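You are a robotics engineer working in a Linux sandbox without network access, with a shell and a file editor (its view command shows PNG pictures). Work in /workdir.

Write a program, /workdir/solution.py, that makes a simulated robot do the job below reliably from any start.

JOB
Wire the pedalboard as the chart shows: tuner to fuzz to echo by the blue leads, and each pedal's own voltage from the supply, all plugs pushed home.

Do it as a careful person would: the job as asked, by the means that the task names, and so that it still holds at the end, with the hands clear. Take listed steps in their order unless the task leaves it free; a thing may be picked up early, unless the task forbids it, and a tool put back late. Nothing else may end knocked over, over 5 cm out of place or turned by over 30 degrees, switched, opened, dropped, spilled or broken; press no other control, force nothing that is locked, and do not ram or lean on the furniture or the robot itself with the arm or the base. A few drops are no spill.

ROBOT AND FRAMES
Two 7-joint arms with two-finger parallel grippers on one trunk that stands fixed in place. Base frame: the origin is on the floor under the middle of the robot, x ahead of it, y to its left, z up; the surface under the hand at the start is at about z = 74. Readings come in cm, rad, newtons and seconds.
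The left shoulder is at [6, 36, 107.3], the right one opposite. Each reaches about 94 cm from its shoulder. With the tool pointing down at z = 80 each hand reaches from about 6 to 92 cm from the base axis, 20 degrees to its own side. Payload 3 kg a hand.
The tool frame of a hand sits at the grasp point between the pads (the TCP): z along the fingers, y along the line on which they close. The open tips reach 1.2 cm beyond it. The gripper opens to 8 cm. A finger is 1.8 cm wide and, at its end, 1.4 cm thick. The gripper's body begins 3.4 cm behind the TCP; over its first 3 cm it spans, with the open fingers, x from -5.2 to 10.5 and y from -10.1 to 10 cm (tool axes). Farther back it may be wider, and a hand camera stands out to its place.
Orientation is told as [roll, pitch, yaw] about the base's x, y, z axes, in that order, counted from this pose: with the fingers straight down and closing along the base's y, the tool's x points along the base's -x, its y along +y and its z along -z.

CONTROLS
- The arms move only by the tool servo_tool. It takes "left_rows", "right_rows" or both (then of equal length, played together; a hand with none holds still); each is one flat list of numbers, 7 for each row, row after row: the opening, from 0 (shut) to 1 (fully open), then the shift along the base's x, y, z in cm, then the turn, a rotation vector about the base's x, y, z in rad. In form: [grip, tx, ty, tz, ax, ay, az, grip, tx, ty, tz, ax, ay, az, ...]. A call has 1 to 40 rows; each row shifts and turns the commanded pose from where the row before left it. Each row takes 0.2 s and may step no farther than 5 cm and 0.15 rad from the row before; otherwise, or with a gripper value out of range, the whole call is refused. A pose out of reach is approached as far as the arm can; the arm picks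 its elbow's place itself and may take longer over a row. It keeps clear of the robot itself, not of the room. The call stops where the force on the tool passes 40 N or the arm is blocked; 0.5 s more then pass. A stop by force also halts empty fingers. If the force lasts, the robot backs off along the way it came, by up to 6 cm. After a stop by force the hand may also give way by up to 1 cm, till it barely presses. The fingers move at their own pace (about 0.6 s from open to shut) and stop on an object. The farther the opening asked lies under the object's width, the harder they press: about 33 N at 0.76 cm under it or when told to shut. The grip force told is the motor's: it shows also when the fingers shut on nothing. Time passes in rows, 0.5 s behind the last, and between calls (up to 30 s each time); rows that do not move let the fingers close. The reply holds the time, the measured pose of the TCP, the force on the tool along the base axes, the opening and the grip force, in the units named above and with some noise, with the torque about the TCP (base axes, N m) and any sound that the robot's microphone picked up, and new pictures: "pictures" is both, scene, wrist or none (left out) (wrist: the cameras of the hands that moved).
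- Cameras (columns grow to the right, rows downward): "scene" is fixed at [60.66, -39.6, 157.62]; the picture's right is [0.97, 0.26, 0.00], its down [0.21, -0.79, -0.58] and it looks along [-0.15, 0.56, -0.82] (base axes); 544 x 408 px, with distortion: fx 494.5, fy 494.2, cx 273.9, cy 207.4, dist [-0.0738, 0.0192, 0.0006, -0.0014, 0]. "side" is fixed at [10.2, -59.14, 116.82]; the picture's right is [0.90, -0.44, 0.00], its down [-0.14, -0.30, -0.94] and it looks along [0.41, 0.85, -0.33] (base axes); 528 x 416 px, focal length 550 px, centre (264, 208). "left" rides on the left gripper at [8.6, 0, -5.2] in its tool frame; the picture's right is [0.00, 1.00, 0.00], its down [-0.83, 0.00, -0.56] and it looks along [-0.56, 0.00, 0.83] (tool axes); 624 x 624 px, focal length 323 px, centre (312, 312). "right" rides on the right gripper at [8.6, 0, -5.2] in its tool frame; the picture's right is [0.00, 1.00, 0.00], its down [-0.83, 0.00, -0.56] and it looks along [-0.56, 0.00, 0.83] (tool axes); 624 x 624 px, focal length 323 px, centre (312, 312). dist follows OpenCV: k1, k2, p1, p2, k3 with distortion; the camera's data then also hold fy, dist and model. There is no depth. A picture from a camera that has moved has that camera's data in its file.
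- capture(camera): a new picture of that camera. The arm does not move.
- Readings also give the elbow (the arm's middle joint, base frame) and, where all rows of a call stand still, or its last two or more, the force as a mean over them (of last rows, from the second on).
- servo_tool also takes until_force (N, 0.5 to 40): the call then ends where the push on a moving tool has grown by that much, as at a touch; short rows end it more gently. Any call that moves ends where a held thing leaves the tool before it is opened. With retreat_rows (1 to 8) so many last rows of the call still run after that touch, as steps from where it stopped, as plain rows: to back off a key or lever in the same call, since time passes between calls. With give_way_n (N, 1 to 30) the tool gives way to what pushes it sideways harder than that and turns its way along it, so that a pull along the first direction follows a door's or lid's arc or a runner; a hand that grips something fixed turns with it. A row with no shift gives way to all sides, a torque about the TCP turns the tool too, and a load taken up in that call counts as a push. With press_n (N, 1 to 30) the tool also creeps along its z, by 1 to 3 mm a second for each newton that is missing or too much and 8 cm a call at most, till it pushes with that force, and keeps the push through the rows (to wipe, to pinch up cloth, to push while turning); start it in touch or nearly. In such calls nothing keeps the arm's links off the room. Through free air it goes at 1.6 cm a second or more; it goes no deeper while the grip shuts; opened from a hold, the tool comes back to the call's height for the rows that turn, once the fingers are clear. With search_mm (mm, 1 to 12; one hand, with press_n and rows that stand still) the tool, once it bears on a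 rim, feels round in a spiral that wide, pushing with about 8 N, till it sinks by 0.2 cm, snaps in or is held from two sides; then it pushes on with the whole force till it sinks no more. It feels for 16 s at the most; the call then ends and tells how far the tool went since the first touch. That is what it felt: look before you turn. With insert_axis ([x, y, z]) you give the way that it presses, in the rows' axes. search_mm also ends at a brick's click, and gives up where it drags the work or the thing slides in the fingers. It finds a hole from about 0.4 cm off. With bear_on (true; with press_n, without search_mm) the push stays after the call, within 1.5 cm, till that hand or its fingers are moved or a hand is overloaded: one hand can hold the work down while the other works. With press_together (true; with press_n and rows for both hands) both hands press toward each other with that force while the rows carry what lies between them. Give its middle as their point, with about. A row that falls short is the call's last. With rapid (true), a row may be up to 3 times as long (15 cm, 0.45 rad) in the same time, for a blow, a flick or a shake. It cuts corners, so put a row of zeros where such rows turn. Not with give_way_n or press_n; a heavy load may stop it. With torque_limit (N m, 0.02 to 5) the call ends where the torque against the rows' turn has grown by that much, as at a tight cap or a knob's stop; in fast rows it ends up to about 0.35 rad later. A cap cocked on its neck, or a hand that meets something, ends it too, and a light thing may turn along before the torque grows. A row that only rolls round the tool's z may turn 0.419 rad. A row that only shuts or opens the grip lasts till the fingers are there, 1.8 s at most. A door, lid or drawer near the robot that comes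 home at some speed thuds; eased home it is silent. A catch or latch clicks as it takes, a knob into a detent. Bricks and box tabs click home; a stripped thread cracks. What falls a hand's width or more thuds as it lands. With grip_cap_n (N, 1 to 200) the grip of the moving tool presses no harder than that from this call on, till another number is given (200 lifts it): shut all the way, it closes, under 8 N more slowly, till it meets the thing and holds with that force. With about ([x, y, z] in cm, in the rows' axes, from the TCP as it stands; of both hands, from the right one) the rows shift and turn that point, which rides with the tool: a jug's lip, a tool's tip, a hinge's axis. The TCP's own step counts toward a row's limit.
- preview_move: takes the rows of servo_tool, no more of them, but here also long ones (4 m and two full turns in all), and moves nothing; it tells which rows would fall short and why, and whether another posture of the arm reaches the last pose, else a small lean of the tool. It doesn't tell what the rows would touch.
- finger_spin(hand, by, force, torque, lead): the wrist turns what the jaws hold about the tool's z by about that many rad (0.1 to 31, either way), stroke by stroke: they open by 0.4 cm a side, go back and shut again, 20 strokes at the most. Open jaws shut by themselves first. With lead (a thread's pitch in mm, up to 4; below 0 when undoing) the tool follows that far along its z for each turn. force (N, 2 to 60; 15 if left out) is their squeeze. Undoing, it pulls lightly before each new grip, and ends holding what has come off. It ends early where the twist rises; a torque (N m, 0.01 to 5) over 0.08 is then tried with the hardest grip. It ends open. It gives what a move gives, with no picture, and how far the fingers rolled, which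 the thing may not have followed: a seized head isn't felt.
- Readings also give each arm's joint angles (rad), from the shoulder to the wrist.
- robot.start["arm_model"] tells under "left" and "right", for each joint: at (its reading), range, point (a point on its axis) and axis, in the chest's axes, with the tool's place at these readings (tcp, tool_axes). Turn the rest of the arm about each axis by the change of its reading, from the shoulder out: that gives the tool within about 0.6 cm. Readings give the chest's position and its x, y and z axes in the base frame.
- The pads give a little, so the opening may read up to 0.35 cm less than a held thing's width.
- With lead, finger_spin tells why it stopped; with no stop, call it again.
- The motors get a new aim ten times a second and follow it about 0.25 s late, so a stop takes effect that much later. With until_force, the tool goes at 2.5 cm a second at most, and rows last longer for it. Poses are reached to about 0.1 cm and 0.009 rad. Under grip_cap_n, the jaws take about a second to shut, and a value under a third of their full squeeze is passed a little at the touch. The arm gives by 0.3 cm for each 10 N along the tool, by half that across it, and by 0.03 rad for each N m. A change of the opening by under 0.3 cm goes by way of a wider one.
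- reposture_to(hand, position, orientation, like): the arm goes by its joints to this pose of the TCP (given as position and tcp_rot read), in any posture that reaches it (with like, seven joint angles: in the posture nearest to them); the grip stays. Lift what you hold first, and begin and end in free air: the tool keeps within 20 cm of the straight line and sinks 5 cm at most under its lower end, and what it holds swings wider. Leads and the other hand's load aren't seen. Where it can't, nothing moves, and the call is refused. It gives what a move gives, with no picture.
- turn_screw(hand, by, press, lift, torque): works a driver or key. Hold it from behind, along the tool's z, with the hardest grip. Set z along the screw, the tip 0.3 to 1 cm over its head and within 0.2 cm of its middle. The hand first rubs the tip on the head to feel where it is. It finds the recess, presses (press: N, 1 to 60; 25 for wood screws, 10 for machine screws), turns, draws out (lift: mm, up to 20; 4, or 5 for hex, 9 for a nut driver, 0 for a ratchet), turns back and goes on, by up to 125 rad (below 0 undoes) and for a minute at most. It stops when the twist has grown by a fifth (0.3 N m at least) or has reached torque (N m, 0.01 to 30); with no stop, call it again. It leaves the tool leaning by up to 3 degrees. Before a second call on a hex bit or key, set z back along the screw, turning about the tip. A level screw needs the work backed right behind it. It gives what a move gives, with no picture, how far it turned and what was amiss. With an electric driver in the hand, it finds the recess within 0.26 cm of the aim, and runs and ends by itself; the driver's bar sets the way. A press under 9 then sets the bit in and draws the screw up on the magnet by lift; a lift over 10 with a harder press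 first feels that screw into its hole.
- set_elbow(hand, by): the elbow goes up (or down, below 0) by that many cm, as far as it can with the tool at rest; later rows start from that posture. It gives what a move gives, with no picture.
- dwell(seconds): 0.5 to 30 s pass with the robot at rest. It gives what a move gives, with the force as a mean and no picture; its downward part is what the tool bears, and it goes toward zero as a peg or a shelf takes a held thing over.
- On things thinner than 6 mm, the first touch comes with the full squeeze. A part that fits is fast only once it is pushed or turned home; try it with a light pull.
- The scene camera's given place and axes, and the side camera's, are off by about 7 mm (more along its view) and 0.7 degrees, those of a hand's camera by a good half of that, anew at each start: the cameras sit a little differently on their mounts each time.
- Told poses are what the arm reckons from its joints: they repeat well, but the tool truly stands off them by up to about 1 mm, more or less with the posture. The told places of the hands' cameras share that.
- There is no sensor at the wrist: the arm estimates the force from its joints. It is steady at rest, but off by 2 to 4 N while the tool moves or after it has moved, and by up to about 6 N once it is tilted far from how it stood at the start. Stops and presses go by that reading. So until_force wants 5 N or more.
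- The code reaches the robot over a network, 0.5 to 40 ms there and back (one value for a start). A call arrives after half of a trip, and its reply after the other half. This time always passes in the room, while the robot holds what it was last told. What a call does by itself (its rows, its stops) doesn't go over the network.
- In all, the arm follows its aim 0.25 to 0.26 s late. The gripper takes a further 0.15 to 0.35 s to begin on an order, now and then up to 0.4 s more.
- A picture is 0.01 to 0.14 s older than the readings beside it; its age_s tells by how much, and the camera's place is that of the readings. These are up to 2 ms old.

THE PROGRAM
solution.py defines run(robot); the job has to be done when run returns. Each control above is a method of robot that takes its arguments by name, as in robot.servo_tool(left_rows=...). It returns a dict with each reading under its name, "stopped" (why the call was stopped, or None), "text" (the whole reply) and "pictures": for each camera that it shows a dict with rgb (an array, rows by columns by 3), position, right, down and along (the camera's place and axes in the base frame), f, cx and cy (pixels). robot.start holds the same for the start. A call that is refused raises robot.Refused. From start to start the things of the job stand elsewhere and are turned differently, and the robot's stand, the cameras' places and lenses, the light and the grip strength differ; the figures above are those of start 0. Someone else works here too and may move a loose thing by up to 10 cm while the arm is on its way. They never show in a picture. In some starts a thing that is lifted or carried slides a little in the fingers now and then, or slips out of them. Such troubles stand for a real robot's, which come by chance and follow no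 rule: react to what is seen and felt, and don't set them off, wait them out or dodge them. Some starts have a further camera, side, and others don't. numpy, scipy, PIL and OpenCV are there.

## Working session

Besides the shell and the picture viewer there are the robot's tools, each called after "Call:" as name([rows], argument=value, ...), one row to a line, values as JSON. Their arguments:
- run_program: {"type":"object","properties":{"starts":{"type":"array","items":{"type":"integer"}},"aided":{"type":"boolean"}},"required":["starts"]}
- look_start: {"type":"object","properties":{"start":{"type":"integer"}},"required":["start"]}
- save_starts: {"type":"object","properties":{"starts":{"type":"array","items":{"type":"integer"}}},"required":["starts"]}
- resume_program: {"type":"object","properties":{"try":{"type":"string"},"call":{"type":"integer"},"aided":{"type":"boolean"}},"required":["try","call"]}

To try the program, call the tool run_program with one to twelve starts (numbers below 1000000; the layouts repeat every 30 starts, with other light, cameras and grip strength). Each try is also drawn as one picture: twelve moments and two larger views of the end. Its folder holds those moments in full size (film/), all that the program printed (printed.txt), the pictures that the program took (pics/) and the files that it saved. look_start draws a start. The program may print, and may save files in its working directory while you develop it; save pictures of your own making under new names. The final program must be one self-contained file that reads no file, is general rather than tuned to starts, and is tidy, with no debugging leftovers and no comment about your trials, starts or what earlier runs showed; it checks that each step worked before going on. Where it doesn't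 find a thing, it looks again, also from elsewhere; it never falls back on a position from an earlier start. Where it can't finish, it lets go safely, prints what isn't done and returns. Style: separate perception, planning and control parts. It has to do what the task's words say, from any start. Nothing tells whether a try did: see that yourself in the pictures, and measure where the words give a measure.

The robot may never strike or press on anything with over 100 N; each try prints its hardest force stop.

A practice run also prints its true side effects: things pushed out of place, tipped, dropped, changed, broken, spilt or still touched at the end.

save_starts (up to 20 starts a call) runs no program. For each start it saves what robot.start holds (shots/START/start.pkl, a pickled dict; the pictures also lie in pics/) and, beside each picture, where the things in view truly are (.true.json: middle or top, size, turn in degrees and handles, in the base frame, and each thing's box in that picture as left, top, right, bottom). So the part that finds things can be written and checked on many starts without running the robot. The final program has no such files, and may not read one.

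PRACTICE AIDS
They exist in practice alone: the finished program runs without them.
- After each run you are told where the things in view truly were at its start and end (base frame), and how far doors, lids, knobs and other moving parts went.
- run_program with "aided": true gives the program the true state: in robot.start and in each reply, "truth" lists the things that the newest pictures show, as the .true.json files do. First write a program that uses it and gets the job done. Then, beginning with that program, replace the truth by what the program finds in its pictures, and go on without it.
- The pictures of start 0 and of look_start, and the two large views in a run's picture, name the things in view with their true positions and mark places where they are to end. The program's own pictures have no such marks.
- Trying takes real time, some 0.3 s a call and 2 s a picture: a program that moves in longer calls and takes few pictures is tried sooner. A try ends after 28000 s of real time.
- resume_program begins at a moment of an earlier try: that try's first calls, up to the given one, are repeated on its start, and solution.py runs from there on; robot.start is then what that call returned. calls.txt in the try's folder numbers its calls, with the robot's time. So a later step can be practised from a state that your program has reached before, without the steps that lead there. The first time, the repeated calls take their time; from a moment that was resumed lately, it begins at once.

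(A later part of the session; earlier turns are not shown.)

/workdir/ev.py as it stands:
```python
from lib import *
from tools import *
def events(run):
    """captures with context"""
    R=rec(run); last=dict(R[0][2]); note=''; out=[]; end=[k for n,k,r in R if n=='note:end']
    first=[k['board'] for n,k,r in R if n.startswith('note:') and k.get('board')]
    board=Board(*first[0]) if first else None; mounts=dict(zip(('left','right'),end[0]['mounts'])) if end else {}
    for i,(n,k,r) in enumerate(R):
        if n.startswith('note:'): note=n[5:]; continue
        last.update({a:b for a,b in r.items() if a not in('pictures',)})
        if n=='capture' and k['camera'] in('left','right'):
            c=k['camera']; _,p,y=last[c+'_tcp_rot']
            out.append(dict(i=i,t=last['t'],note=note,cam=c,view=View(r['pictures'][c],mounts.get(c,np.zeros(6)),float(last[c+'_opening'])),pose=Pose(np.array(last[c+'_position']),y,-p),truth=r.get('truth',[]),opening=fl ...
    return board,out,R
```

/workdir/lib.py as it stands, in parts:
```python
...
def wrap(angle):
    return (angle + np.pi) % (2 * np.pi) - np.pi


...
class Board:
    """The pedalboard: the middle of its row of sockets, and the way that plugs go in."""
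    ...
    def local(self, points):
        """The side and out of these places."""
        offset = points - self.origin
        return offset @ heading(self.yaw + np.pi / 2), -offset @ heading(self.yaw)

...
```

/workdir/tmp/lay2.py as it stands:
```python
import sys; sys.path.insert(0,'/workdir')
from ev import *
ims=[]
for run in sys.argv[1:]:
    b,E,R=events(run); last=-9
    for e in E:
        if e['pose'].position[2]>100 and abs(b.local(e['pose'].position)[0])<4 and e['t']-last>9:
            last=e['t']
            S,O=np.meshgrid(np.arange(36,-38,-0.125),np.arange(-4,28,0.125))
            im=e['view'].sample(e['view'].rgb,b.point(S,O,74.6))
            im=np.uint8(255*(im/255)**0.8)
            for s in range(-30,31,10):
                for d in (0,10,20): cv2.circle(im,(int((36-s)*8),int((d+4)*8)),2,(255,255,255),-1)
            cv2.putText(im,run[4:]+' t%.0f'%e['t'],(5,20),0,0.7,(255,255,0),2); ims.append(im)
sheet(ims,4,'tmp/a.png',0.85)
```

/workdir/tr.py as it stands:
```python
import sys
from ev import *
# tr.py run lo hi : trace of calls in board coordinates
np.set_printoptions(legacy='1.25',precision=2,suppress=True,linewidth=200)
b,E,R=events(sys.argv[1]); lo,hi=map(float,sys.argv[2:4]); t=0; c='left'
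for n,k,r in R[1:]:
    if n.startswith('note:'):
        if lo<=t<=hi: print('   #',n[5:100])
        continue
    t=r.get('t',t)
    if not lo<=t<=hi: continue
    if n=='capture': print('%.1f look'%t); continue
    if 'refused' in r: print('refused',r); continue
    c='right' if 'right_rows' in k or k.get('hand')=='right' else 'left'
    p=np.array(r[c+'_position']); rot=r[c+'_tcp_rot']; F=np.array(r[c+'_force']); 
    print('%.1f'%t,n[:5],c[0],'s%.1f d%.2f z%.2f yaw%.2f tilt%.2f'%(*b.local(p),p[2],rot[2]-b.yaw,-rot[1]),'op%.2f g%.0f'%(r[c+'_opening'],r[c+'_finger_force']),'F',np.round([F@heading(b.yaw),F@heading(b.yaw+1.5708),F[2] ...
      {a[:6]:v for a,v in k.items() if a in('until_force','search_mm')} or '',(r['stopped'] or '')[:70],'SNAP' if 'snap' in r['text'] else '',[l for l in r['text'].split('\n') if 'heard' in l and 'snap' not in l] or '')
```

Call:
run_program(starts=[10,12,13,17,18,22], aided=true)

```text
start 10: the program ran to its end; ended at 386 s after 187 calls; force stops 0; side effects: none; picture: runs/031_start10/film.png
truly, at the start (base frame, cm): blue patch lead middle [42.7, 28.7, 74.5]; patch plug middle [43.6, 40.3, 74.7], turned -14.0 degrees; patch plug middle [47.5, 39.0, 74.7], turned -16.0 degrees; blue patch lead middle [55.6, 11.7, 74.5]; patch plug middle [56.5, 0.2, 74.7], turned 175.0 degrees; patch plug middle [52.4, 0.7, 74.7], turned 174.0 degrees; black power lead middle [57.0, 22.8, 74.3]; power plug middle [51.4, 31.7, 74.5], turned 21.0 degrees; power plug middle [55.3, 33.2, 74.5], turned 21.0 degrees; black power lead middle [43.7, 17.0, 74.3]; power plug middle [48.2, 7.7, 74.5], turned -166.0 degrees; power plug middle [44.1, 6.5, 74.5], turned -166.0 degrees; door lever middle [28.9, 60.1, 102.1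], turned to -0.0 degrees (shut 0.0, open 40.0); small valve middle [58.4, -13.4, 78.2], turned -30.0 degrees; fuse middle [52.5, -13.4, 76.0], turned -90.0 degrees; rectifier valve middle [64.2, -13.4, 79.4], turned -65.0 degrees
truly, at the end (base frame, cm): blue patch lead middle [54.4, 32.6, 76.0]; patch plug middle [65.9, 33.5, 77.8], turned -99.0 degrees; patch plug middle [65.0, 28.3, 77.8], turned -99.0 degrees; blue patch lead middle [52.1, 15.3, 76.0]; patch plug middle [63.9, 21.2, 77.8], turned -99.0 degrees; patch plug middle [61.4, 6.2, 77.8], turned -100.0 degrees; black power lead middle [53.2, 19.8, 76.0]; power plug middle [63.8, 24.9, 77.8], turned -99.0 degrees; power plug middle [61.7, 11.8, 77.8], turned -99.0 degrees; black power lead middle [51.8, 11.2, 76.1]; power plug middle [62.4, 15.8, 77.8], turned -99.0 degrees; power plug middle [60.2, 2.8, 77.8], turned -99.0 degrees; door lever middle [28.9, 60.1, 102.1], turned to -0.0 degrees (shut 0.0, open 40.0); amplifier chassis middle [62.0, -40.0, 79.9], turned -90.0 degrees
truly, parts that move: door lever turns from 0 (shut) to 40 (open) degrees: -0 at the start, -0 to -0 on the way, -0 at the end
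18 blue>echo in left
52   hold [-1.88  0.    0.47 -0.    0.51]
67 blue>fuzz out left
96 black>supply 9 V left
160 black>fuzz 9 V left
192 blue>fuzz in left
239   hold [-1.3   0.02  0.48 -0.01  0.59]
254 blue>tuner out left
288 black>supply 18 V left
342 black>echo 18 V left
378   seats [ 0.03 -0.    0.07  0.02  0.09  0.08  0.    0.05]
386 The pedalboard is wired.
real 942 cpu 34 {'servo_tool': 780, 'capture': 61, 'dwell': 33, 'reposture_to': 26} 8

start 12: the program ran to its end; ended at 544 s after 240 calls; force stops 0; side effects: none; picture: runs/031_start12/film.png
truly, at the start (base frame, cm): blue patch lead middle [49.0, 27.1, 74.5]; patch plug middle [47.2, 38.4, 74.7], turned -2.0 degrees; patch plug middle [51.4, 38.5, 74.7], turned -2.0 degrees; blue patch lead middle [57.5, 15.5, 74.3]; patch plug middle [61.4, 4.6, 74.7], turned -171.0 degrees; patch plug middle [57.2, 3.9, 74.7], turned -171.0 degrees; black power lead middle [59.8, 34.7, 74.3]; power plug middle [55.9, 44.4, 74.5], turned 11.0 degrees; power plug middle [60.0, 45.2, 74.5], turned 11.0 degrees; black power lead middle [47.5, 19.4, 74.3]; power plug middle [51.5, 9.8, 74.5], turned -173.0 degrees; power plug middle [47.3, 8.9, 74.5], turned -169.0 degrees; door lever middle [33.9, 65.1, 102.1], turned to -0.0 degrees (shut 0.0, open 40.0); rectifier valve middle [69.2, -8.4, 79.4], turned -65.0 degrees; small valve middle [63.4, -8.4, 78.2], turned -30.0 degrees; fuse middle [57.5, -8.4, 76.0], turned -90.0 degrees
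truly, at the end (base frame, cm): blue patch lead middle [53.2, 30.6, 76.0]; patch plug middle [64.2, 33.9, 77.8], turned -87.0 degrees; patch plug middle [64.5, 28.8, 77.8], turned -87.0 degrees; blue patch lead middle [54.6, 13.6, 76.1]; patch plug middle [64.9, 21.6, 77.8], turned -87.0 degrees; patch plug middle [65.7, 6.4, 77.8], turned -87.0 degrees; black power lead middle [55.1, 9.0, 76.3]; power plug middle [64.5, 15.9, 77.9], turned -86.0 degrees; power plug middle [65.2, 2.8, 77.8], turned -87.0 degrees; black power lead middle [54.7, 18.0, 75.9]; power plug middle [64.0, 25.1, 77.8], turned -86.0 degrees; power plug middle [64.7, 12.0, 77.8], turned -87.0 degrees; door lever middle [33.9, 65.1, 102.1], turned to -0.0 degrees (shut 0.0, open 40.0)
truly, parts that move: door lever turns from 0 (shut) to 40 (open) degrees: -0 at the start, -0 to -0 on the way, -0 at the end
20 blue>fuzz in left
63   hold [-1.43  0.02  0.52 -0.03  0.64]
78 blue>tuner out left
93   hold [-1.12  0.03  0.56 -0.01  0.6 ]
108 blue cord to LAY left
168 Dragging a black lead into the open left
202 blue>LAY left
257 black>supply 9 V left
312 black>fuzz 9 V left
343 blue>fuzz out left
387   hold [-1.13  0.06  0.39  0.02  0.58]
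401 blue>echo in left
421   hold [-1.21  0.03  0.57 -0.    0.51]
436 black>supply 18 V left
499 black>echo 18 V left
537   seats [-0.02 -0.03 -0.12 -0.01  0.01  0.06 -0.02  0.03]
544 The pedalboard is wired.
real 1354 cpu 66 {'servo_tool': 1110, 'capture': 72, 'reposture_to': 39, 'dwell': 59} 8

start 13: the program ran to its end; ended at 429 s after 201 calls; force stops 0; side effects: none; picture: runs/031_start13/film.png
truly, at the start (base frame, cm): blue patch lead middle [37.3, 19.9, 74.3]; patch plug middle [38.0, 31.4, 74.7], turned -14.0 degrees; patch plug middle [42.1, 30.4, 74.7], turned -14.0 degrees; blue patch lead middle [48.1, 3.6, 74.5]; patch plug middle [52.6, -7.1, 74.7], turned -168.0 degrees; patch plug middle [48.0, -8.0, 74.7], turned -172.0 degrees; black power lead middle [53.2, 13.0, 74.3]; power plug middle [49.8, 22.9, 74.5], turned 7.0 degrees; power plug middle [54.0, 23.3, 74.5], turned 6.0 degrees; black power lead middle [45.5, 0.9, 74.3]; power plug middle [43.8, -9.4, 74.5], turned 159.0 degrees; power plug middle [39.9, -8.0, 74.5], turned 159.0 degrees; door lever middle [23.9, 55.1, 102.1], turned to -0.0 degrees (shut 0.0, open 40.0); rectifier valve middle [59.2, -18.4, 79.4], turned -65.0 degrees; power valve middle [65.0, -18.4, 78.7], turned -50.0 degrees; power valve middle [65.0, -23.6, 78.7], turned -145.0 degrees
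truly, at the end (base frame, cm): blue patch lead middle [48.2, 26.2, 76.0]; patch plug middle [59.6, 28.0, 77.8], turned -95.0 degrees; patch plug middle [59.1, 22.8, 77.8], turned -95.0 degrees; blue patch lead middle [47.1, 8.9, 76.0]; patch plug middle [58.4, 15.6, 77.8], turned -95.0 degrees; patch plug middle [57.0, 0.5, 77.8], turned -96.0 degrees; black power lead middle [47.9, 13.5, 75.9]; power plug middle [56.9, 6.1, 77.8], turned -96.0 degrees; black power lead middle [47.0, 4.8, 76.2]; power plug middle [57.3, 10.1, 77.8], turned -95.0 degrees; power plug middle [56.1, -3.0, 77.8], turned -96.0 degrees; door lever middle [23.9, 55.1, 102.1], turned to -0.0 degrees (shut 0.0, open 40.0); amplifier chassis middle [57.0, -45.0, 79.9], turned -90.0 degrees; pilot bulb middle [47.5, -23.6, 76.5], turned -90.0 degrees; small valve middle [53.4, -23.6, 78.2], turned -70.0 degrees; fuse middle [47.5, -18.4, 76.0], turned -90.0 degrees
truly, parts that move: door lever turns from 0 (shut) to 40 (open) degrees: -0 at the start, -0 to -0 on the way, -0 at the end
20 black cord to LAY left
64 blue>echo in left
103   hold [-1.52  0.07  0.74  0.03  0.49]
118 blue>fuzz out left
132   hold [-1.27  0.04  0.55 -0.01  0.54]
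146 black>supply 9 V left
204 black>fuzz 9 V left
234 blue>fuzz in left
281   hold [-1.09  0.06  0.49 -0.    0.63]
296 blue>tuner out left
315   hold [-1.17  0.06  0.55  0.02  0.61]
330 black>supply 18 V left
385 black>echo 18 V left
422   seats [ 0.09  0.01  0.08  0.    0.05  0.02 -0.01  0.02]
429 The pedalboard is wired.
real 997 cpu 42 {'servo_tool': 823, 'capture': 65, 'reposture_to': 20, 'dwell': 46} 8

start 17: the program ran to its end; ended at 507 s after 265 calls; force stops 0; side effects: pb patch0 a on the floor; pb patch0 b on the floor; picture: runs/031_start17/film.png
truly, at the start (base frame, cm): blue patch lead middle [56.8, 20.1, 74.5]; patch plug middle [49.7, 29.2, 74.7], turned 27.0 degrees; patch plug middle [53.5, 31.1, 74.7], turned 28.0 degrees; blue patch lead middle [64.3, 2.1, 74.5]; patch plug middle [62.7, -9.3, 74.7], turned 162.0 degrees; patch plug middle [58.7, -8.0, 74.7], turned 160.0 degrees; black power lead middle [63.4, 15.3, 74.3]; power plug middle [60.6, 24.7, 74.6], turned 0.0 degrees; power plug middle [62.5, 25.8, 74.5], turned 15.0 degrees; black power lead middle [52.0, 5.3, 74.3]; power plug middle [53.5, -5.0, 74.5], turned 177.0 degrees; power plug middle [49.3, -4.8, 74.5], turned 177.0 degrees; small valve middle [63.4, -18.4, 78.2], turned -30.0 degrees; rectifier valve middle [69.2, -18.4, 79.4], turned -65.0 degrees; fuse middle [57.5, -18.4, 76.0], turned -90.0 degrees; small valve middle [63.4, -23.6, 78.2], turned -70.0 degrees
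truly, at the end (base frame, cm): blue patch lead middle [24.2, 17.8, 0.6]; patch plug middle [36.1, 15.2, 0.7], turned 91.0 degrees; patch plug middle [34.8, 22.9, 0.7], turned 100.0 degrees; blue patch lead middle [55.1, 7.4, 76.0]; patch plug middle [65.7, 15.4, 77.8], turned -89.0 degrees; patch plug middle [65.8, 0.2, 77.8], turned -90.0 degrees; black power lead middle [55.5, 3.4, 76.0]; power plug middle [65.1, 9.8, 77.8], turned -89.0 degrees; power plug middle [65.2, -3.4, 77.8], turned -89.0 degrees; black power lead middle [55.4, 11.9, 76.1]; power plug middle [65.0, 19.0, 77.9], turned -88.0 degrees; power plug middle [65.1, 5.8, 77.8], turned -90.0 degrees; small valve middle [63.4, -18.4, 78.2], turned -30.0 degrees; fuse middle [57.5, -18.4, 76.0], turned -90.0 degrees; rectifier valve middle [69.2, -18.4, 79.4], turned -65.0 degrees; pilot bulb middle [57.5, -23.6, 76.5], turned -90.0 degrees
truly, parts that move: door lever turns from 0 (shut) to 40 (open) degrees: -0 at the start, -0 to -0 on the way, -0 at the end; door turns from 0 (shut) to 100 (open) degrees: 0 at the start, 0 to 0 on the way, 0 at the end
19 Dragging a blue lead into the open left
45 blue cord to LAY left
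94 black cord to LAY left
141 blue>echo in left
181   hold [-1.32  0.05  0.38 -0.05  0.53]
189   rock -0.3 False
191   rock 0.3 True
200 blue>fuzz out left
214   hold [-1.17  0.02  0.45 -0.14  0.49]
214 Trouble: fuzz out is not where it was
239 blue>fuzz out left
254   hold [-1.25 -0.01  0.49  0.01  0.51]
274 black>supply 18 V right
346 black>echo 18 V left
382 black>supply 9 V left
436 black>fuzz 9 V left
472 Trouble: no loose lead is to be seen
479 Trouble: no loose lead is to be seen
487 Trouble: no loose lead is to be seen
494 Trouble: no loose lead is to be seen
501 Trouble: no loose lead is to be seen
507 Trouble: no loose lead is to be seen
real 1182 cpu 56 {'servo_tool': 943, 'capture': 94, 'dwell': 57, 'reposture_to': 24} 6

start 18: the program ran to its end; ended at 528 s after 226 calls; force stops 0; side effects: none; picture: runs/031_start18/film.png
truly, at the start (base frame, cm): blue patch lead middle [51.6, 24.7, 74.3]; patch plug middle [49.6, 36.0, 74.7], turned 0.0 degrees; patch plug middle [53.8, 36.0, 74.7], turned 0.0 degrees; blue patch lead middle [58.6, 5.4, 74.5]; patch plug middle [61.2, -5.8, 74.7], turned -177.0 degrees; patch plug middle [57.1, -6.1, 74.7], turned -179.0 degrees; black power lead middle [56.9, 16.5, 74.3]; power plug middle [56.0, 26.9, 74.5], turned -5.0 degrees; power plug middle [60.1, 26.5, 74.5], turned -6.0 degrees; black power lead middle [49.7, 3.4, 74.3]; power plug middle [51.8, -6.8, 74.5], turned -180.0 degrees; power plug middle [47.6, -6.9, 74.5], turned -180.0 degrees; door lever middle [33.9, 55.1, 102.1], turned to -0.0 degrees (shut 0.0, open 40.0); rectifier valve middle [69.2, -18.4, 79.4], turned -65.0 degrees; small valve middle [63.4, -18.4, 78.2], turned -30.0 degrees; small valve middle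 [63.4, -23.6, 78.2], turned -70.0 degrees
truly, at the end (base frame, cm): blue patch lead middle [54.0, 25.4, 76.0]; patch plug middle [65.2, 28.2, 77.8], turned -91.0 degrees; patch plug middle [65.1, 23.0, 77.8], turned -91.0 degrees; blue patch lead middle [52.7, 6.4, 75.1]; patch plug middle [52.0, -4.7, 74.8], turned 162.0 degrees; patch plug middle [50.1, -4.8, 74.7], turned 176.0 degrees; black power lead middle [54.9, 14.4, 75.6]; power plug middle [64.3, 19.6, 77.8], turned -94.0 degrees; power plug middle [64.1, 6.3, 77.8], turned -91.0 degrees; black power lead middle [45.9, 31.4, 74.5]; power plug middle [55.1, 30.1, 74.8], turned -129.0 degrees; power plug middle [55.0, 25.2, 74.7], turned -107.0 degrees; pedalboard middle [71.6, 12.5, 77.9], turned -91.0 degrees; wiring chart middle [88.0, 15.0, 87.7], turned -82.0 degrees; door lever middle [33.9, 55.1, 102.1], turned to -0.0 degrees (shut 0.0, open 40.0)
truly, parts that move: door lever turns from 0 (shut) to 40 (open) degrees: -0 at the start, -0 to -0 on the way, -0 at the end; door turns from 0 (shut) to 100 (open) degrees: 0 at the start, 0 to 0 on the way, 0 at the end
18 blue cord to LAY left
62 black>LAY left
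106 black cord to LAY left
146 black>fuzz 9 V left
191 black>supply 9 V left
219 blue>fuzz out left
273   rock -0.3 False
274   rock 0.3 False
274   push False 0.39 -0.79
287   rock -0.3 False
289   rock 0.3 False
289   push False 0.38 -0.76
304   rock -0.3 False
306   rock 0.3 False
306   push False 0.5 -0.68
308 Trouble: the plug does not go into fuzz out
327 blue cord to LAY left
338 Trouble: something is in the way of the fingers
350 blue>fuzz in left
408 blue>tuner out left
428   hold [-1.17  0.09  0.48  0.    0.55]
443 black cord to LAY left
458 Trouble: the fingers shut to 0.00 cm, not to 0.38 cm
468 black cord to LAY left
523 black>LAY left
528 Trouble: there is no room for the fingers
real 1359 cpu 63 {'servo_tool': 1141, 'capture': 55, 'reposture_to': 25, 'dwell': 75} 4

start 22: the program ran to its end; ended at 380 s after 180 calls; force stops 0; side effects: none; picture: runs/031_start22/film.png
truly, at the start (base frame, cm): blue patch lead middle [48.3, 17.3, 74.5]; patch plug middle [47.0, 28.6, 74.7], turned -4.0 degrees; patch plug middle [51.3, 28.5, 74.7], turned -5.0 degrees; blue patch lead middle [59.3, 2.7, 74.3]; patch plug middle [61.3, -8.7, 74.7], turned 179.0 degrees; patch plug middle [57.1, -8.6, 74.7], turned 179.0 degrees; black power lead middle [58.5, 24.8, 74.3]; power plug middle [58.2, 35.2, 74.5], turned -10.0 degrees; power plug middle [62.4, 34.5, 74.5], turned -10.0 degrees; black power lead middle [46.5, 10.1, 74.2]; power plug middle [51.6, 1.0, 74.5], turned -162.0 degrees; power plug middle [47.6, -0.3, 74.5], turned -162.0 degrees; door lever middle [33.9, 55.1, 102.1], turned to -0.0 degrees (shut 0.0, open 40.0); small valve middle [63.4, -18.4, 78.2], turned -30.0 degrees; fuse middle [57.5, -18.4, 76.0],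 turned -90.0 degrees; rectifier valve middle [69.2, -18.4, 79.4], turned -65.0 degrees
truly, at the end (base frame, cm): blue patch lead middle [56.8, 13.7, 76.1]; patch plug middle [68.2, 19.9, 77.8], turned -96.0 degrees; patch plug middle [66.5, 4.8, 77.8], turned -96.0 degrees; blue patch lead middle [58.2, 30.7, 76.0]; patch plug middle [69.5, 32.2, 77.8], turned -96.0 degrees; patch plug middle [69.0, 27.0, 77.8], turned -96.0 degrees; black power lead middle [57.7, 18.2, 75.8]; power plug middle [68.0, 23.5, 77.8], turned -96.0 degrees; power plug middle [66.5, 10.4, 77.8], turned -97.0 degrees; black power lead middle [56.7, 9.2, 76.0]; power plug middle [67.0, 14.4, 77.8], turned -96.0 degrees; power plug middle [65.5, 1.3, 77.8], turned -97.0 degrees; door lever middle [33.9, 55.1, 102.1], turned to -0.0 degrees (shut 0.0, open 40.0); door middle [5.0, 55.1, 99.9], turned to 0.0 degrees (shut 0.0, open 100.0)
truly, parts that move: door lever turns from 0 (shut) to 40 (open) degrees: -0 at the start, -0 to -0 on the way, -0 at the end; door turns from 0 (shut) to 100 (open) degrees: 0 at the start, 0 to 0 on the way, 0 at the end
20 black>fuzz 9 V left
70 black>supply 9 V left
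97 blue>fuzz in left
161 blue>tuner out left
191 blue>fuzz out left
249 blue>echo in left
281 black>supply 18 V left
334 black>echo 18 V left
373   seats [ 0.05  0.03  0.07  0.02  0.1   0.12  0.03 -0.03]
380 The pedalboard is wired.
real 933 cpu 32 {'reposture_to': 10, 'servo_tool': 786, 'capture': 61, 'dwell': 36} 8
```

```bash
cd /workdir; python tmp/lay2.py 031_start17 031_start18; python tr.py 031_start17 19 95 | grep -v look
```

```text
19.4 servo l s-0.0 d12.11 z101.05 yaw0.00 tilt-0.15 op8.00 g0 F [-1  1 -2]    
   # Dragging a blue lead into the open with the left hand.
29.3 servo l s-15.2 d5.77 z87.05 yaw0.41 tilt0.14 op4.30 g0 F [-2  1 -2]    
30.4 servo l s-15.4 d5.73 z80.05 yaw0.42 tilt0.14 op4.30 g0 F [-1  0  0]    
33.7 servo l s-15.2 d5.84 z75.40 yaw0.42 tilt0.14 op4.28 g0 F [-1  1  2] {'until_': 8.0}   
35.4 servo l s-15.2 d5.91 z75.38 yaw0.41 tilt0.14 op0.44 g21 F [-2  2  3]    
41.1 servo l s-6.1 d13.76 z76.78 yaw0.41 tilt0.14 op0.46 g22 F [ 0  0 -2] {'until_': 8.0}   
42.2 servo l s-6.2 d13.82 z76.76 yaw0.41 tilt0.14 op1.36 g0 F [-1  1 -2]    
43.9 servo l s-6.2 d13.87 z87.11 yaw0.41 tilt0.14 op1.36 g0 F [0 0 0]    
45.3 servo l s0.0 d11.89 z101.01 yaw0.00 tilt-0.14 op8.00 g0 F [-1  0 -2]    
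   # Taking a blue cord to a better place with the left hand.
54.8 servo l s2.1 d8.37 z86.95 yaw-0.33 tilt-0.01 op1.88 g0 F [-1  0 -1]    
55.9 servo l s2.1 d8.40 z80.01 yaw-0.34 tilt0.00 op1.88 g0 F [-2  0  0]    
59.2 servo l s2.1 d8.28 z75.35 yaw-0.34 tilt0.00 op1.88 g0 F [-1  0 -1] {'until_': 8.0}   
60.3 servo l s2.1 d8.29 z75.35 yaw-0.34 tilt0.00 op0.46 g21 F [-1  1 -1]    
63.8 servo l s-2.3 d12.18 z106.98 yaw-0.34 tilt0.00 op0.46 g22 F [ 0  1 -2]    
69.6 servo l s20.6 d13.98 z106.94 yaw-2.39 tilt-0.00 op0.46 g21 F [ 0  1 -1]    
74.1 dwell l s20.6 d13.97 z106.93 yaw-2.39 tilt-0.00 op0.46 g22 F [ 0  1 -1]    
77.8 servo l s20.7 d24.81 z81.02 yaw-2.39 tilt0.01 op0.46 g21 F [-1  0  0]    
78.9 servo l s20.6 d26.74 z79.00 yaw-2.39 tilt0.01 op0.46 g21 F [0 1 0]    
81.4 servo l s20.5 d26.75 z75.73 yaw-2.40 tilt0.00 op0.46 g21 F [-1  0  0] {'until_': 7.0}   
82.9 servo l s20.5 d26.76 z75.74 yaw-2.40 tilt0.00 op1.36 g0 F [-1  0 -1]    
84.6 servo l s20.6 d26.83 z86.96 yaw-2.40 tilt0.00 op1.36 g0 F [-1  1 -2]    
89.1 servo l s-0.0 d12.00 z101.03 yaw0.00 tilt-0.15 op8.00 g0 F [-1  2 -1]    ['heard: thud, thud']
91.1 servo l s14.0 d14.02 z101.01 yaw0.00 tilt-0.15 op8.00 g0 F [ 0  1 -2]    
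93.8 servo l s-14.1 d14.03 z101.02 yaw-0.00 tilt-0.15 op8.00 g0 F [-1  1  0]    
   # Taking a black cord to a better place with the left hand.
```

View /workdir/tmp/a.png

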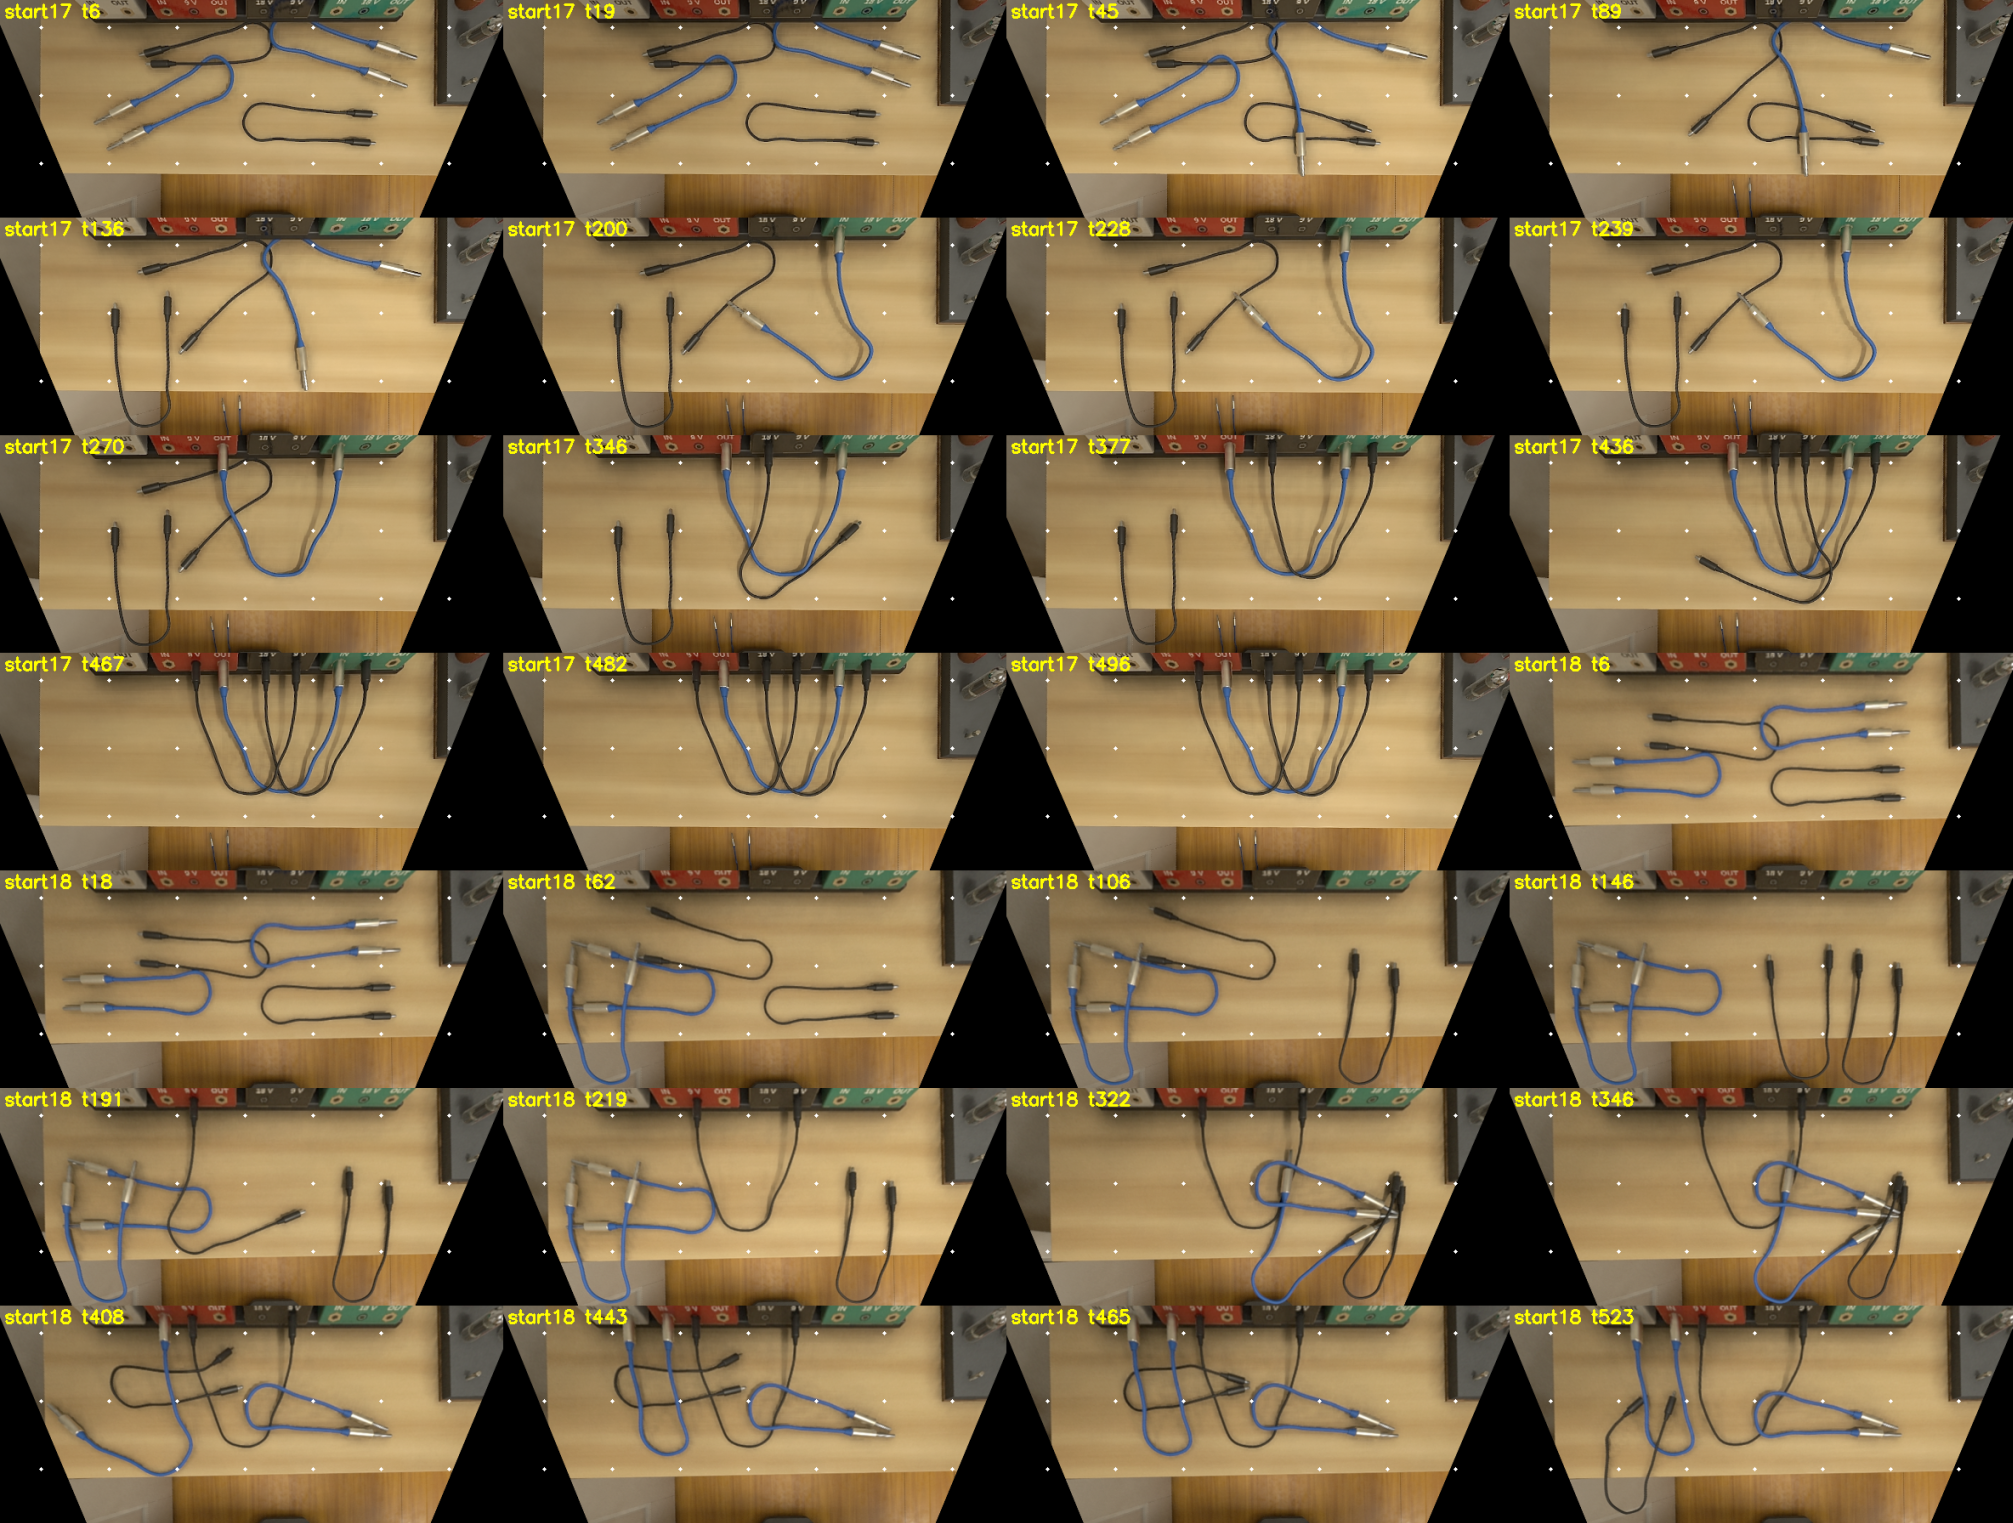

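```bash
cd /workdir && python v.py 031_start18:228,263,278,293 scale=0.75 cols=4 && cp tmp/a.png tmp/b.png; ls runs/031_start17/film | head -20; python tr.py 031_start18 219 275 | cut -c1-130; python - <<'EOF'
import sys; sys.path.insert(0,'/workdir')
from ev import *
b,E,R=events('031_start17')
for n,k,r in R:
    if r and 50<r.get('t',0)<92 and r.get('truth'):
        print(n,r['t'],[(t['name'][:7],np.round([*b.local(np.array(t['centre'])),t['centre'][2]-74],1).tolist()) for t in r['truth'] if 'patch' in t['name']])
EOF
```

```text
00_0s.png
01_29s.png
02_55s.png
03_83s.png
04_117s.png
05_141s.png
06_187s.png
07_222s.png
08_279s.png
09_354s.png
10_425s.png
11_507s.png
219.2 servo l s-0.1 d11.99 z100.97 yaw-0.00 tilt-0.14 op7.99 g0 F [ 1 -2  0]    
219.2 look
   # Taking a blue plug to fuzz out with the left hand.
224.2 repos l s-0.1 d11.95 z100.95 yaw-0.00 tilt-0.14 op7.99 g0 F [ 0 -2  1]    
227.3 servo l s27.0 d17.34 z87.01 yaw1.76 tilt-0.00 op3.06 g0 F [ 0 -1  2]    
227.3 look
229.2 servo l s21.9 d16.37 z80.01 yaw1.41 tilt0.01 op3.06 g0 F [1 0 1]    
232.6 servo l s21.9 d16.32 z75.43 yaw1.42 tilt-0.00 op3.06 g0 F [-1  0  2] {'until_': 8.0}   
233.7 servo l s21.9 d16.33 z75.43 yaw1.42 tilt-0.01 op1.26 g40 F [-1  0  2]    
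242.2 servo l s18.1 d14.29 z93.97 yaw1.41 tilt-0.00 op1.26 g40 F [-2 -1 -2] {'until_': 8.0}   
250.6 servo l s16.1 d13.26 z112.94 yaw1.42 tilt-0.00 op1.26 g40 F [ 1  0 -1] {'until_': 8.0}   
254.7 servo l s-7.0 d5.49 z112.92 yaw0.00 tilt0.01 op1.26 g40 F [ 1 -1  1]    
259.2 dwell l s-7.0 d5.47 z112.94 yaw0.00 tilt0.01 op1.26 g40 F [ 1 -1  1]    
263.1 servo l s-5.5 d10.95 z81.02 yaw-0.00 tilt-0.00 op1.26 g40 F [0 0 2]    
264.7 servo l s3.2 d12.59 z80.27 yaw0.00 tilt-0.01 op1.26 g40 F [-1 -2  1]    
264.7 look
267.2 servo l s3.1 d5.67 z78.53 yaw0.00 tilt-0.00 op1.26 g40 F [-1  0  3]    
270.9 servo l s3.1 d2.14 z78.52 yaw0.00 tilt-0.01 op1.26 g40 F [0 0 0] {'until_': 19.0} stopped in row 16 (left hand): the force o
272.6 servo l s3.1 d2.13 z78.48 yaw0.00 tilt-0.01 op1.26 g40 F [-2  1  5] {'until_': 19.0} stopped in row 6 (left hand): the force
   #   rock -0.3 False
274.5 servo l s3.1 d2.07 z78.48 yaw0.00 tilt-0.02 op1.26 g40 F [ 0  0 -2] {'until_': 19.0} stopped in row 7 (left hand): the force
   #   rock 0.3 False
   #   push False 0.39 -0.79
servo_tool 54.8 [('blue pa', [7.9, 9.4, 0.5]), ('patch p', [17.1, 16.4, 0.7]), ('patch p', [18.9, 12.7, 0.7]), ('blue pa', [-8.1, 4.0, 0.7]), ('patch p', [-22.1, 3.9, 0.7]), ('patch p', [-7.2, 18.5, 1.0])]
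servo_tool 55.9 [('blue pa', [7.9, 9.4, 0.5]), ('patch p', [17.1, 16.4, 0.7]), ('patch p', [18.9, 12.7, 0.7]), ('blue pa', [-8.1, 4.0, 0.7]), ('patch p', [-22.1, 3.9, 0.7]), ('patch p', [-7.2, 18.5, 1.0])]
servo_tool 59.2 [('blue pa', [7.9, 9.4, 0.5]), ('patch p', [17.1, 16.4, 0.7]), ('patch p', [18.9, 12.7, 0.7]), ('blue pa', [-8.1, 4.0, 0.7]), ('patch p', [-22.1, 3.9, 0.7]), ('patch p', [-7.2, 18.5, 1.0])]
servo_tool 60.3 [('blue pa', [7.7, 9.2, 0.5]), ('patch p', [17.2, 16.5, 0.7]), ('patch p', [18.3, 12.3, 0.7]), ('blue pa', [-8.1, 4.0, 0.7]), ('patch p', [-22.1, 3.9, 0.7]), ('patch p', [-7.2, 18.5, 1.0])]
servo_tool 63.8 [('blue pa', [-2.8, 12.3, 26.4]), ('patch p', [-1.0, 16.9, 17.0]), ('patch p', [-4.8, 10.6, 13.4]), ('blue pa', [-8.1, 4.0, 0.7]), ('patch p', [-22.1, 3.9, 0.7]), ('patch p', [-7.2, 18.5, 1.0])]
servo_tool 69.6 [('blue pa', [20.5, 14.0, 26.3]), ('patch p', [24.2, 10.0, 17.1]), ('patch p', [18.4, 15.6, 13.3]), ('blue pa', [-8.1, 4.0, 0.7]), ('patch p', [-22.1, 3.9, 0.7]), ('patch p', [-7.2, 18.5, 1.0])]
dwell 74.1 [('blue pa', [20.8, 14.1, 26.3]), ('patch p', [24.4, 10.3, 17.1]), ('patch p', [19.8, 15.7, 13.3]), ('blue pa', [-8.1, 4.0, 0.7]), ('patch p', [-22.1, 3.9, 0.7]), ('patch p', [-7.2, 18.5, 1.0])]
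servo_tool 77.8 [('blue pa', [22.0, 22.1, 3.0]), ('patch p', [34.4, 19.3, -2.0]), ('patch p', [19.7, 10.9, 0.7]), ('blue pa', [-8.1, 4.0, 0.7]), ('patch p', [-22.1, 3.9, 0.7]), ('patch p', [-7.2, 18.5, 1.0])]
servo_tool 78.9 [('blue pa', [21.9, 23.7, 1.8]), ('patch p', [34.8, 19.3, -1.5]), ('patch p', [19.7, 12.7, 0.7]), ('blue pa', [-8.1, 4.0, 0.7]), ('patch p', [-22.1, 3.9, 0.7]), ('patch p', [-7.2, 18.5, 1.0])]
servo_tool 81.4 [('blue pa', [21.9, 23.5, 0.3]), ('patch p', [35.8, 19.6, -0.6]), ('patch p', [19.9, 12.7, 0.7]), ('blue pa', [-8.1, 4.0, 0.7]), ('patch p', [-22.1, 3.9, 0.7]), ('patch p', [-7.2, 18.5, 1.0])]
servo_tool 82.9 [('blue pa', [22.3, 23.5, 0.3]), ('patch p', [35.3, 18.8, -1.4]), ('patch p', [19.6, 12.3, 0.7]), ('blue pa', [-8.1, 4.0, 0.7]), ('patch p', [-22.1, 3.9, 0.7]), ('patch p', [-7.2, 18.5, 1.0])]
servo_tool 84.6 [('blue pa', [14.8, 29.7, -10.8]), ('patch p', [4.1, 32.8, -25.0]), ('patch p', [19.0, 18.5, 2.3]), ('blue pa', [-8.1, 4.0, 0.7]), ('patch p', [-22.1, 3.9, 0.7]), ('patch p', [-7.2, 18.5, 1.0])]
servo_tool 89.1 [('blue pa', [5.9, 42.0, -73.4]), ('patch p', [3.2, 30.1, -73.3]), ('patch p', [10.9, 31.4, -73.3]), ('blue pa', [-8.1, 4.0, 0.7]), ('patch p', [-22.1, 3.9, 0.7]), ('patch p', [-7.2, 18.5, 1.0])]
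servo_tool 91.1 [('blue pa', [5.9, 42.0, -73.4]), ('patch p', [3.2, 30.1, -73.3]), ('patch p', [10.9, 31.4, -73.3]), ('blue pa', [-8.1, 4.0, 0.7]), ('patch p', [-22.1, 3.9, 0.7]), ('patch p', [-7.2, 18.5, 1.0])]
```

View /workdir/tmp/b.png

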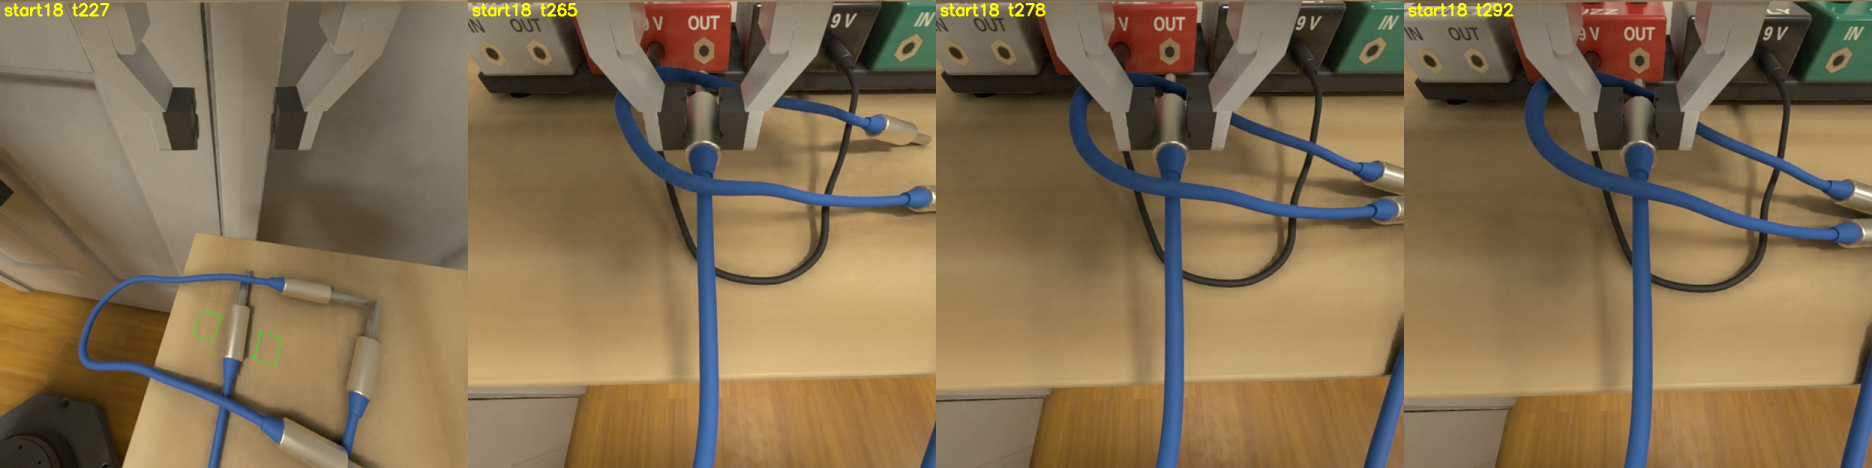

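```bash
cd /workdir && cat > tmp/cl2.py <<'EOF'
import sys; sys.path.insert(0,'/workdir')
from ev import *
import glob,os
runs=sys.argv[1:] or sorted(os.path.basename(d) for p in ('027','030','031') for d in glob.glob('runs/%s_start*'%p))
rows=[]
for run in runs:
    b,E,R=events(run); note=None
    for n,k,r in R:
        if n.startswith('note:'):
            if k.get('board'): b=Board(*k['board'])
            if n.startswith(('note:Taking','note:Laying','note:Drag')): note=n if 'better' in n else None; hang=None
            if n.startswith('note:Trouble'): note=None
            continue
        if not r or 'refused' in r or note is None: continue
        c='right' if 'right hand' in note else 'left'
        name='patch plug' if 'blue' in note else 'power plug'
        if n=='dwell':
            p=np.array(r[c+'_position']); rot=r[c+'_tcp_rot']; T=[t for t in r.get('truth',[]) if t['name']==name]
            hang=(b.local(p),wrap(rot[2]-b.yaw),-rot[1],sorted([(b.local(np.array(t['centre']))[0]-b.local(p)[0],b.local(np.array(t['centre']))[1],p[2]-t['centre'][2]) for t in T if t['centre'][2]>78.5 or t['centre'][2]>75.5 and b.local(np.array(t['centre']))[1]>2]))
            old=[np.array(t['centre']) for t in T if t['centre'][2]<=75.5 or b.local(np.array(t['centre']))[1]<2]; first=True
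        if n=='servo_tool' and hang and r[c+'_opening']<1.3: last=b.local(np.array(r[c+'_position']))
        if n=='capture' and hang:
            T=[np.array(t['centre']) for t in r.get('truth',[]) if t['name']==name]
            T=sorted([(b.local(t)[0]-hang[0][0],b.local(t)[1]) for t in T if b.local(t)[1]>2 and all(np.linalg.norm(t-o)>1.0 for o in old) and abs(b.local(t)[0]-hang[0][0])<17])
            rows.append(('cord' in note,name[:5],abs(hang[1]),'%s t%.0f turn%.1f lean%.1f out%.0f hang %s -> %s'%(run[1:3]+run[9:],r['t'],hang[1],hang[2],last[1],' '.join('(%.0f,%.0f,%.0f)'%h for h in hang[3]),' '.join('(%.1f,%.0f)'%t for t in T)))); note=None
for r in sorted(rows): print('C' if r[0] else 'P',r[1],r[3])
EOF
python tmp/cl2.py
```

```text
Traceback (most recent call last):
  File "/workdir/tmp/cl2.py", line 25, in <module>
    rows.append(('cord' in note,name[:5],abs(hang[1]),'%s t%.0f turn%.1f lean%.1f out%.0f hang %s -> %s'%(run[1:3]+run[9:],r['t'],hang[1],hang[2],last[1],' '.join('(%.0f,%.0f,%.0f)'%h for h in hang[3]),' '.join('(%.1f,%.0f)'%t for t in T)))); note=None
                                                                                                                           ~^^^^^
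KeyError: 't'
```

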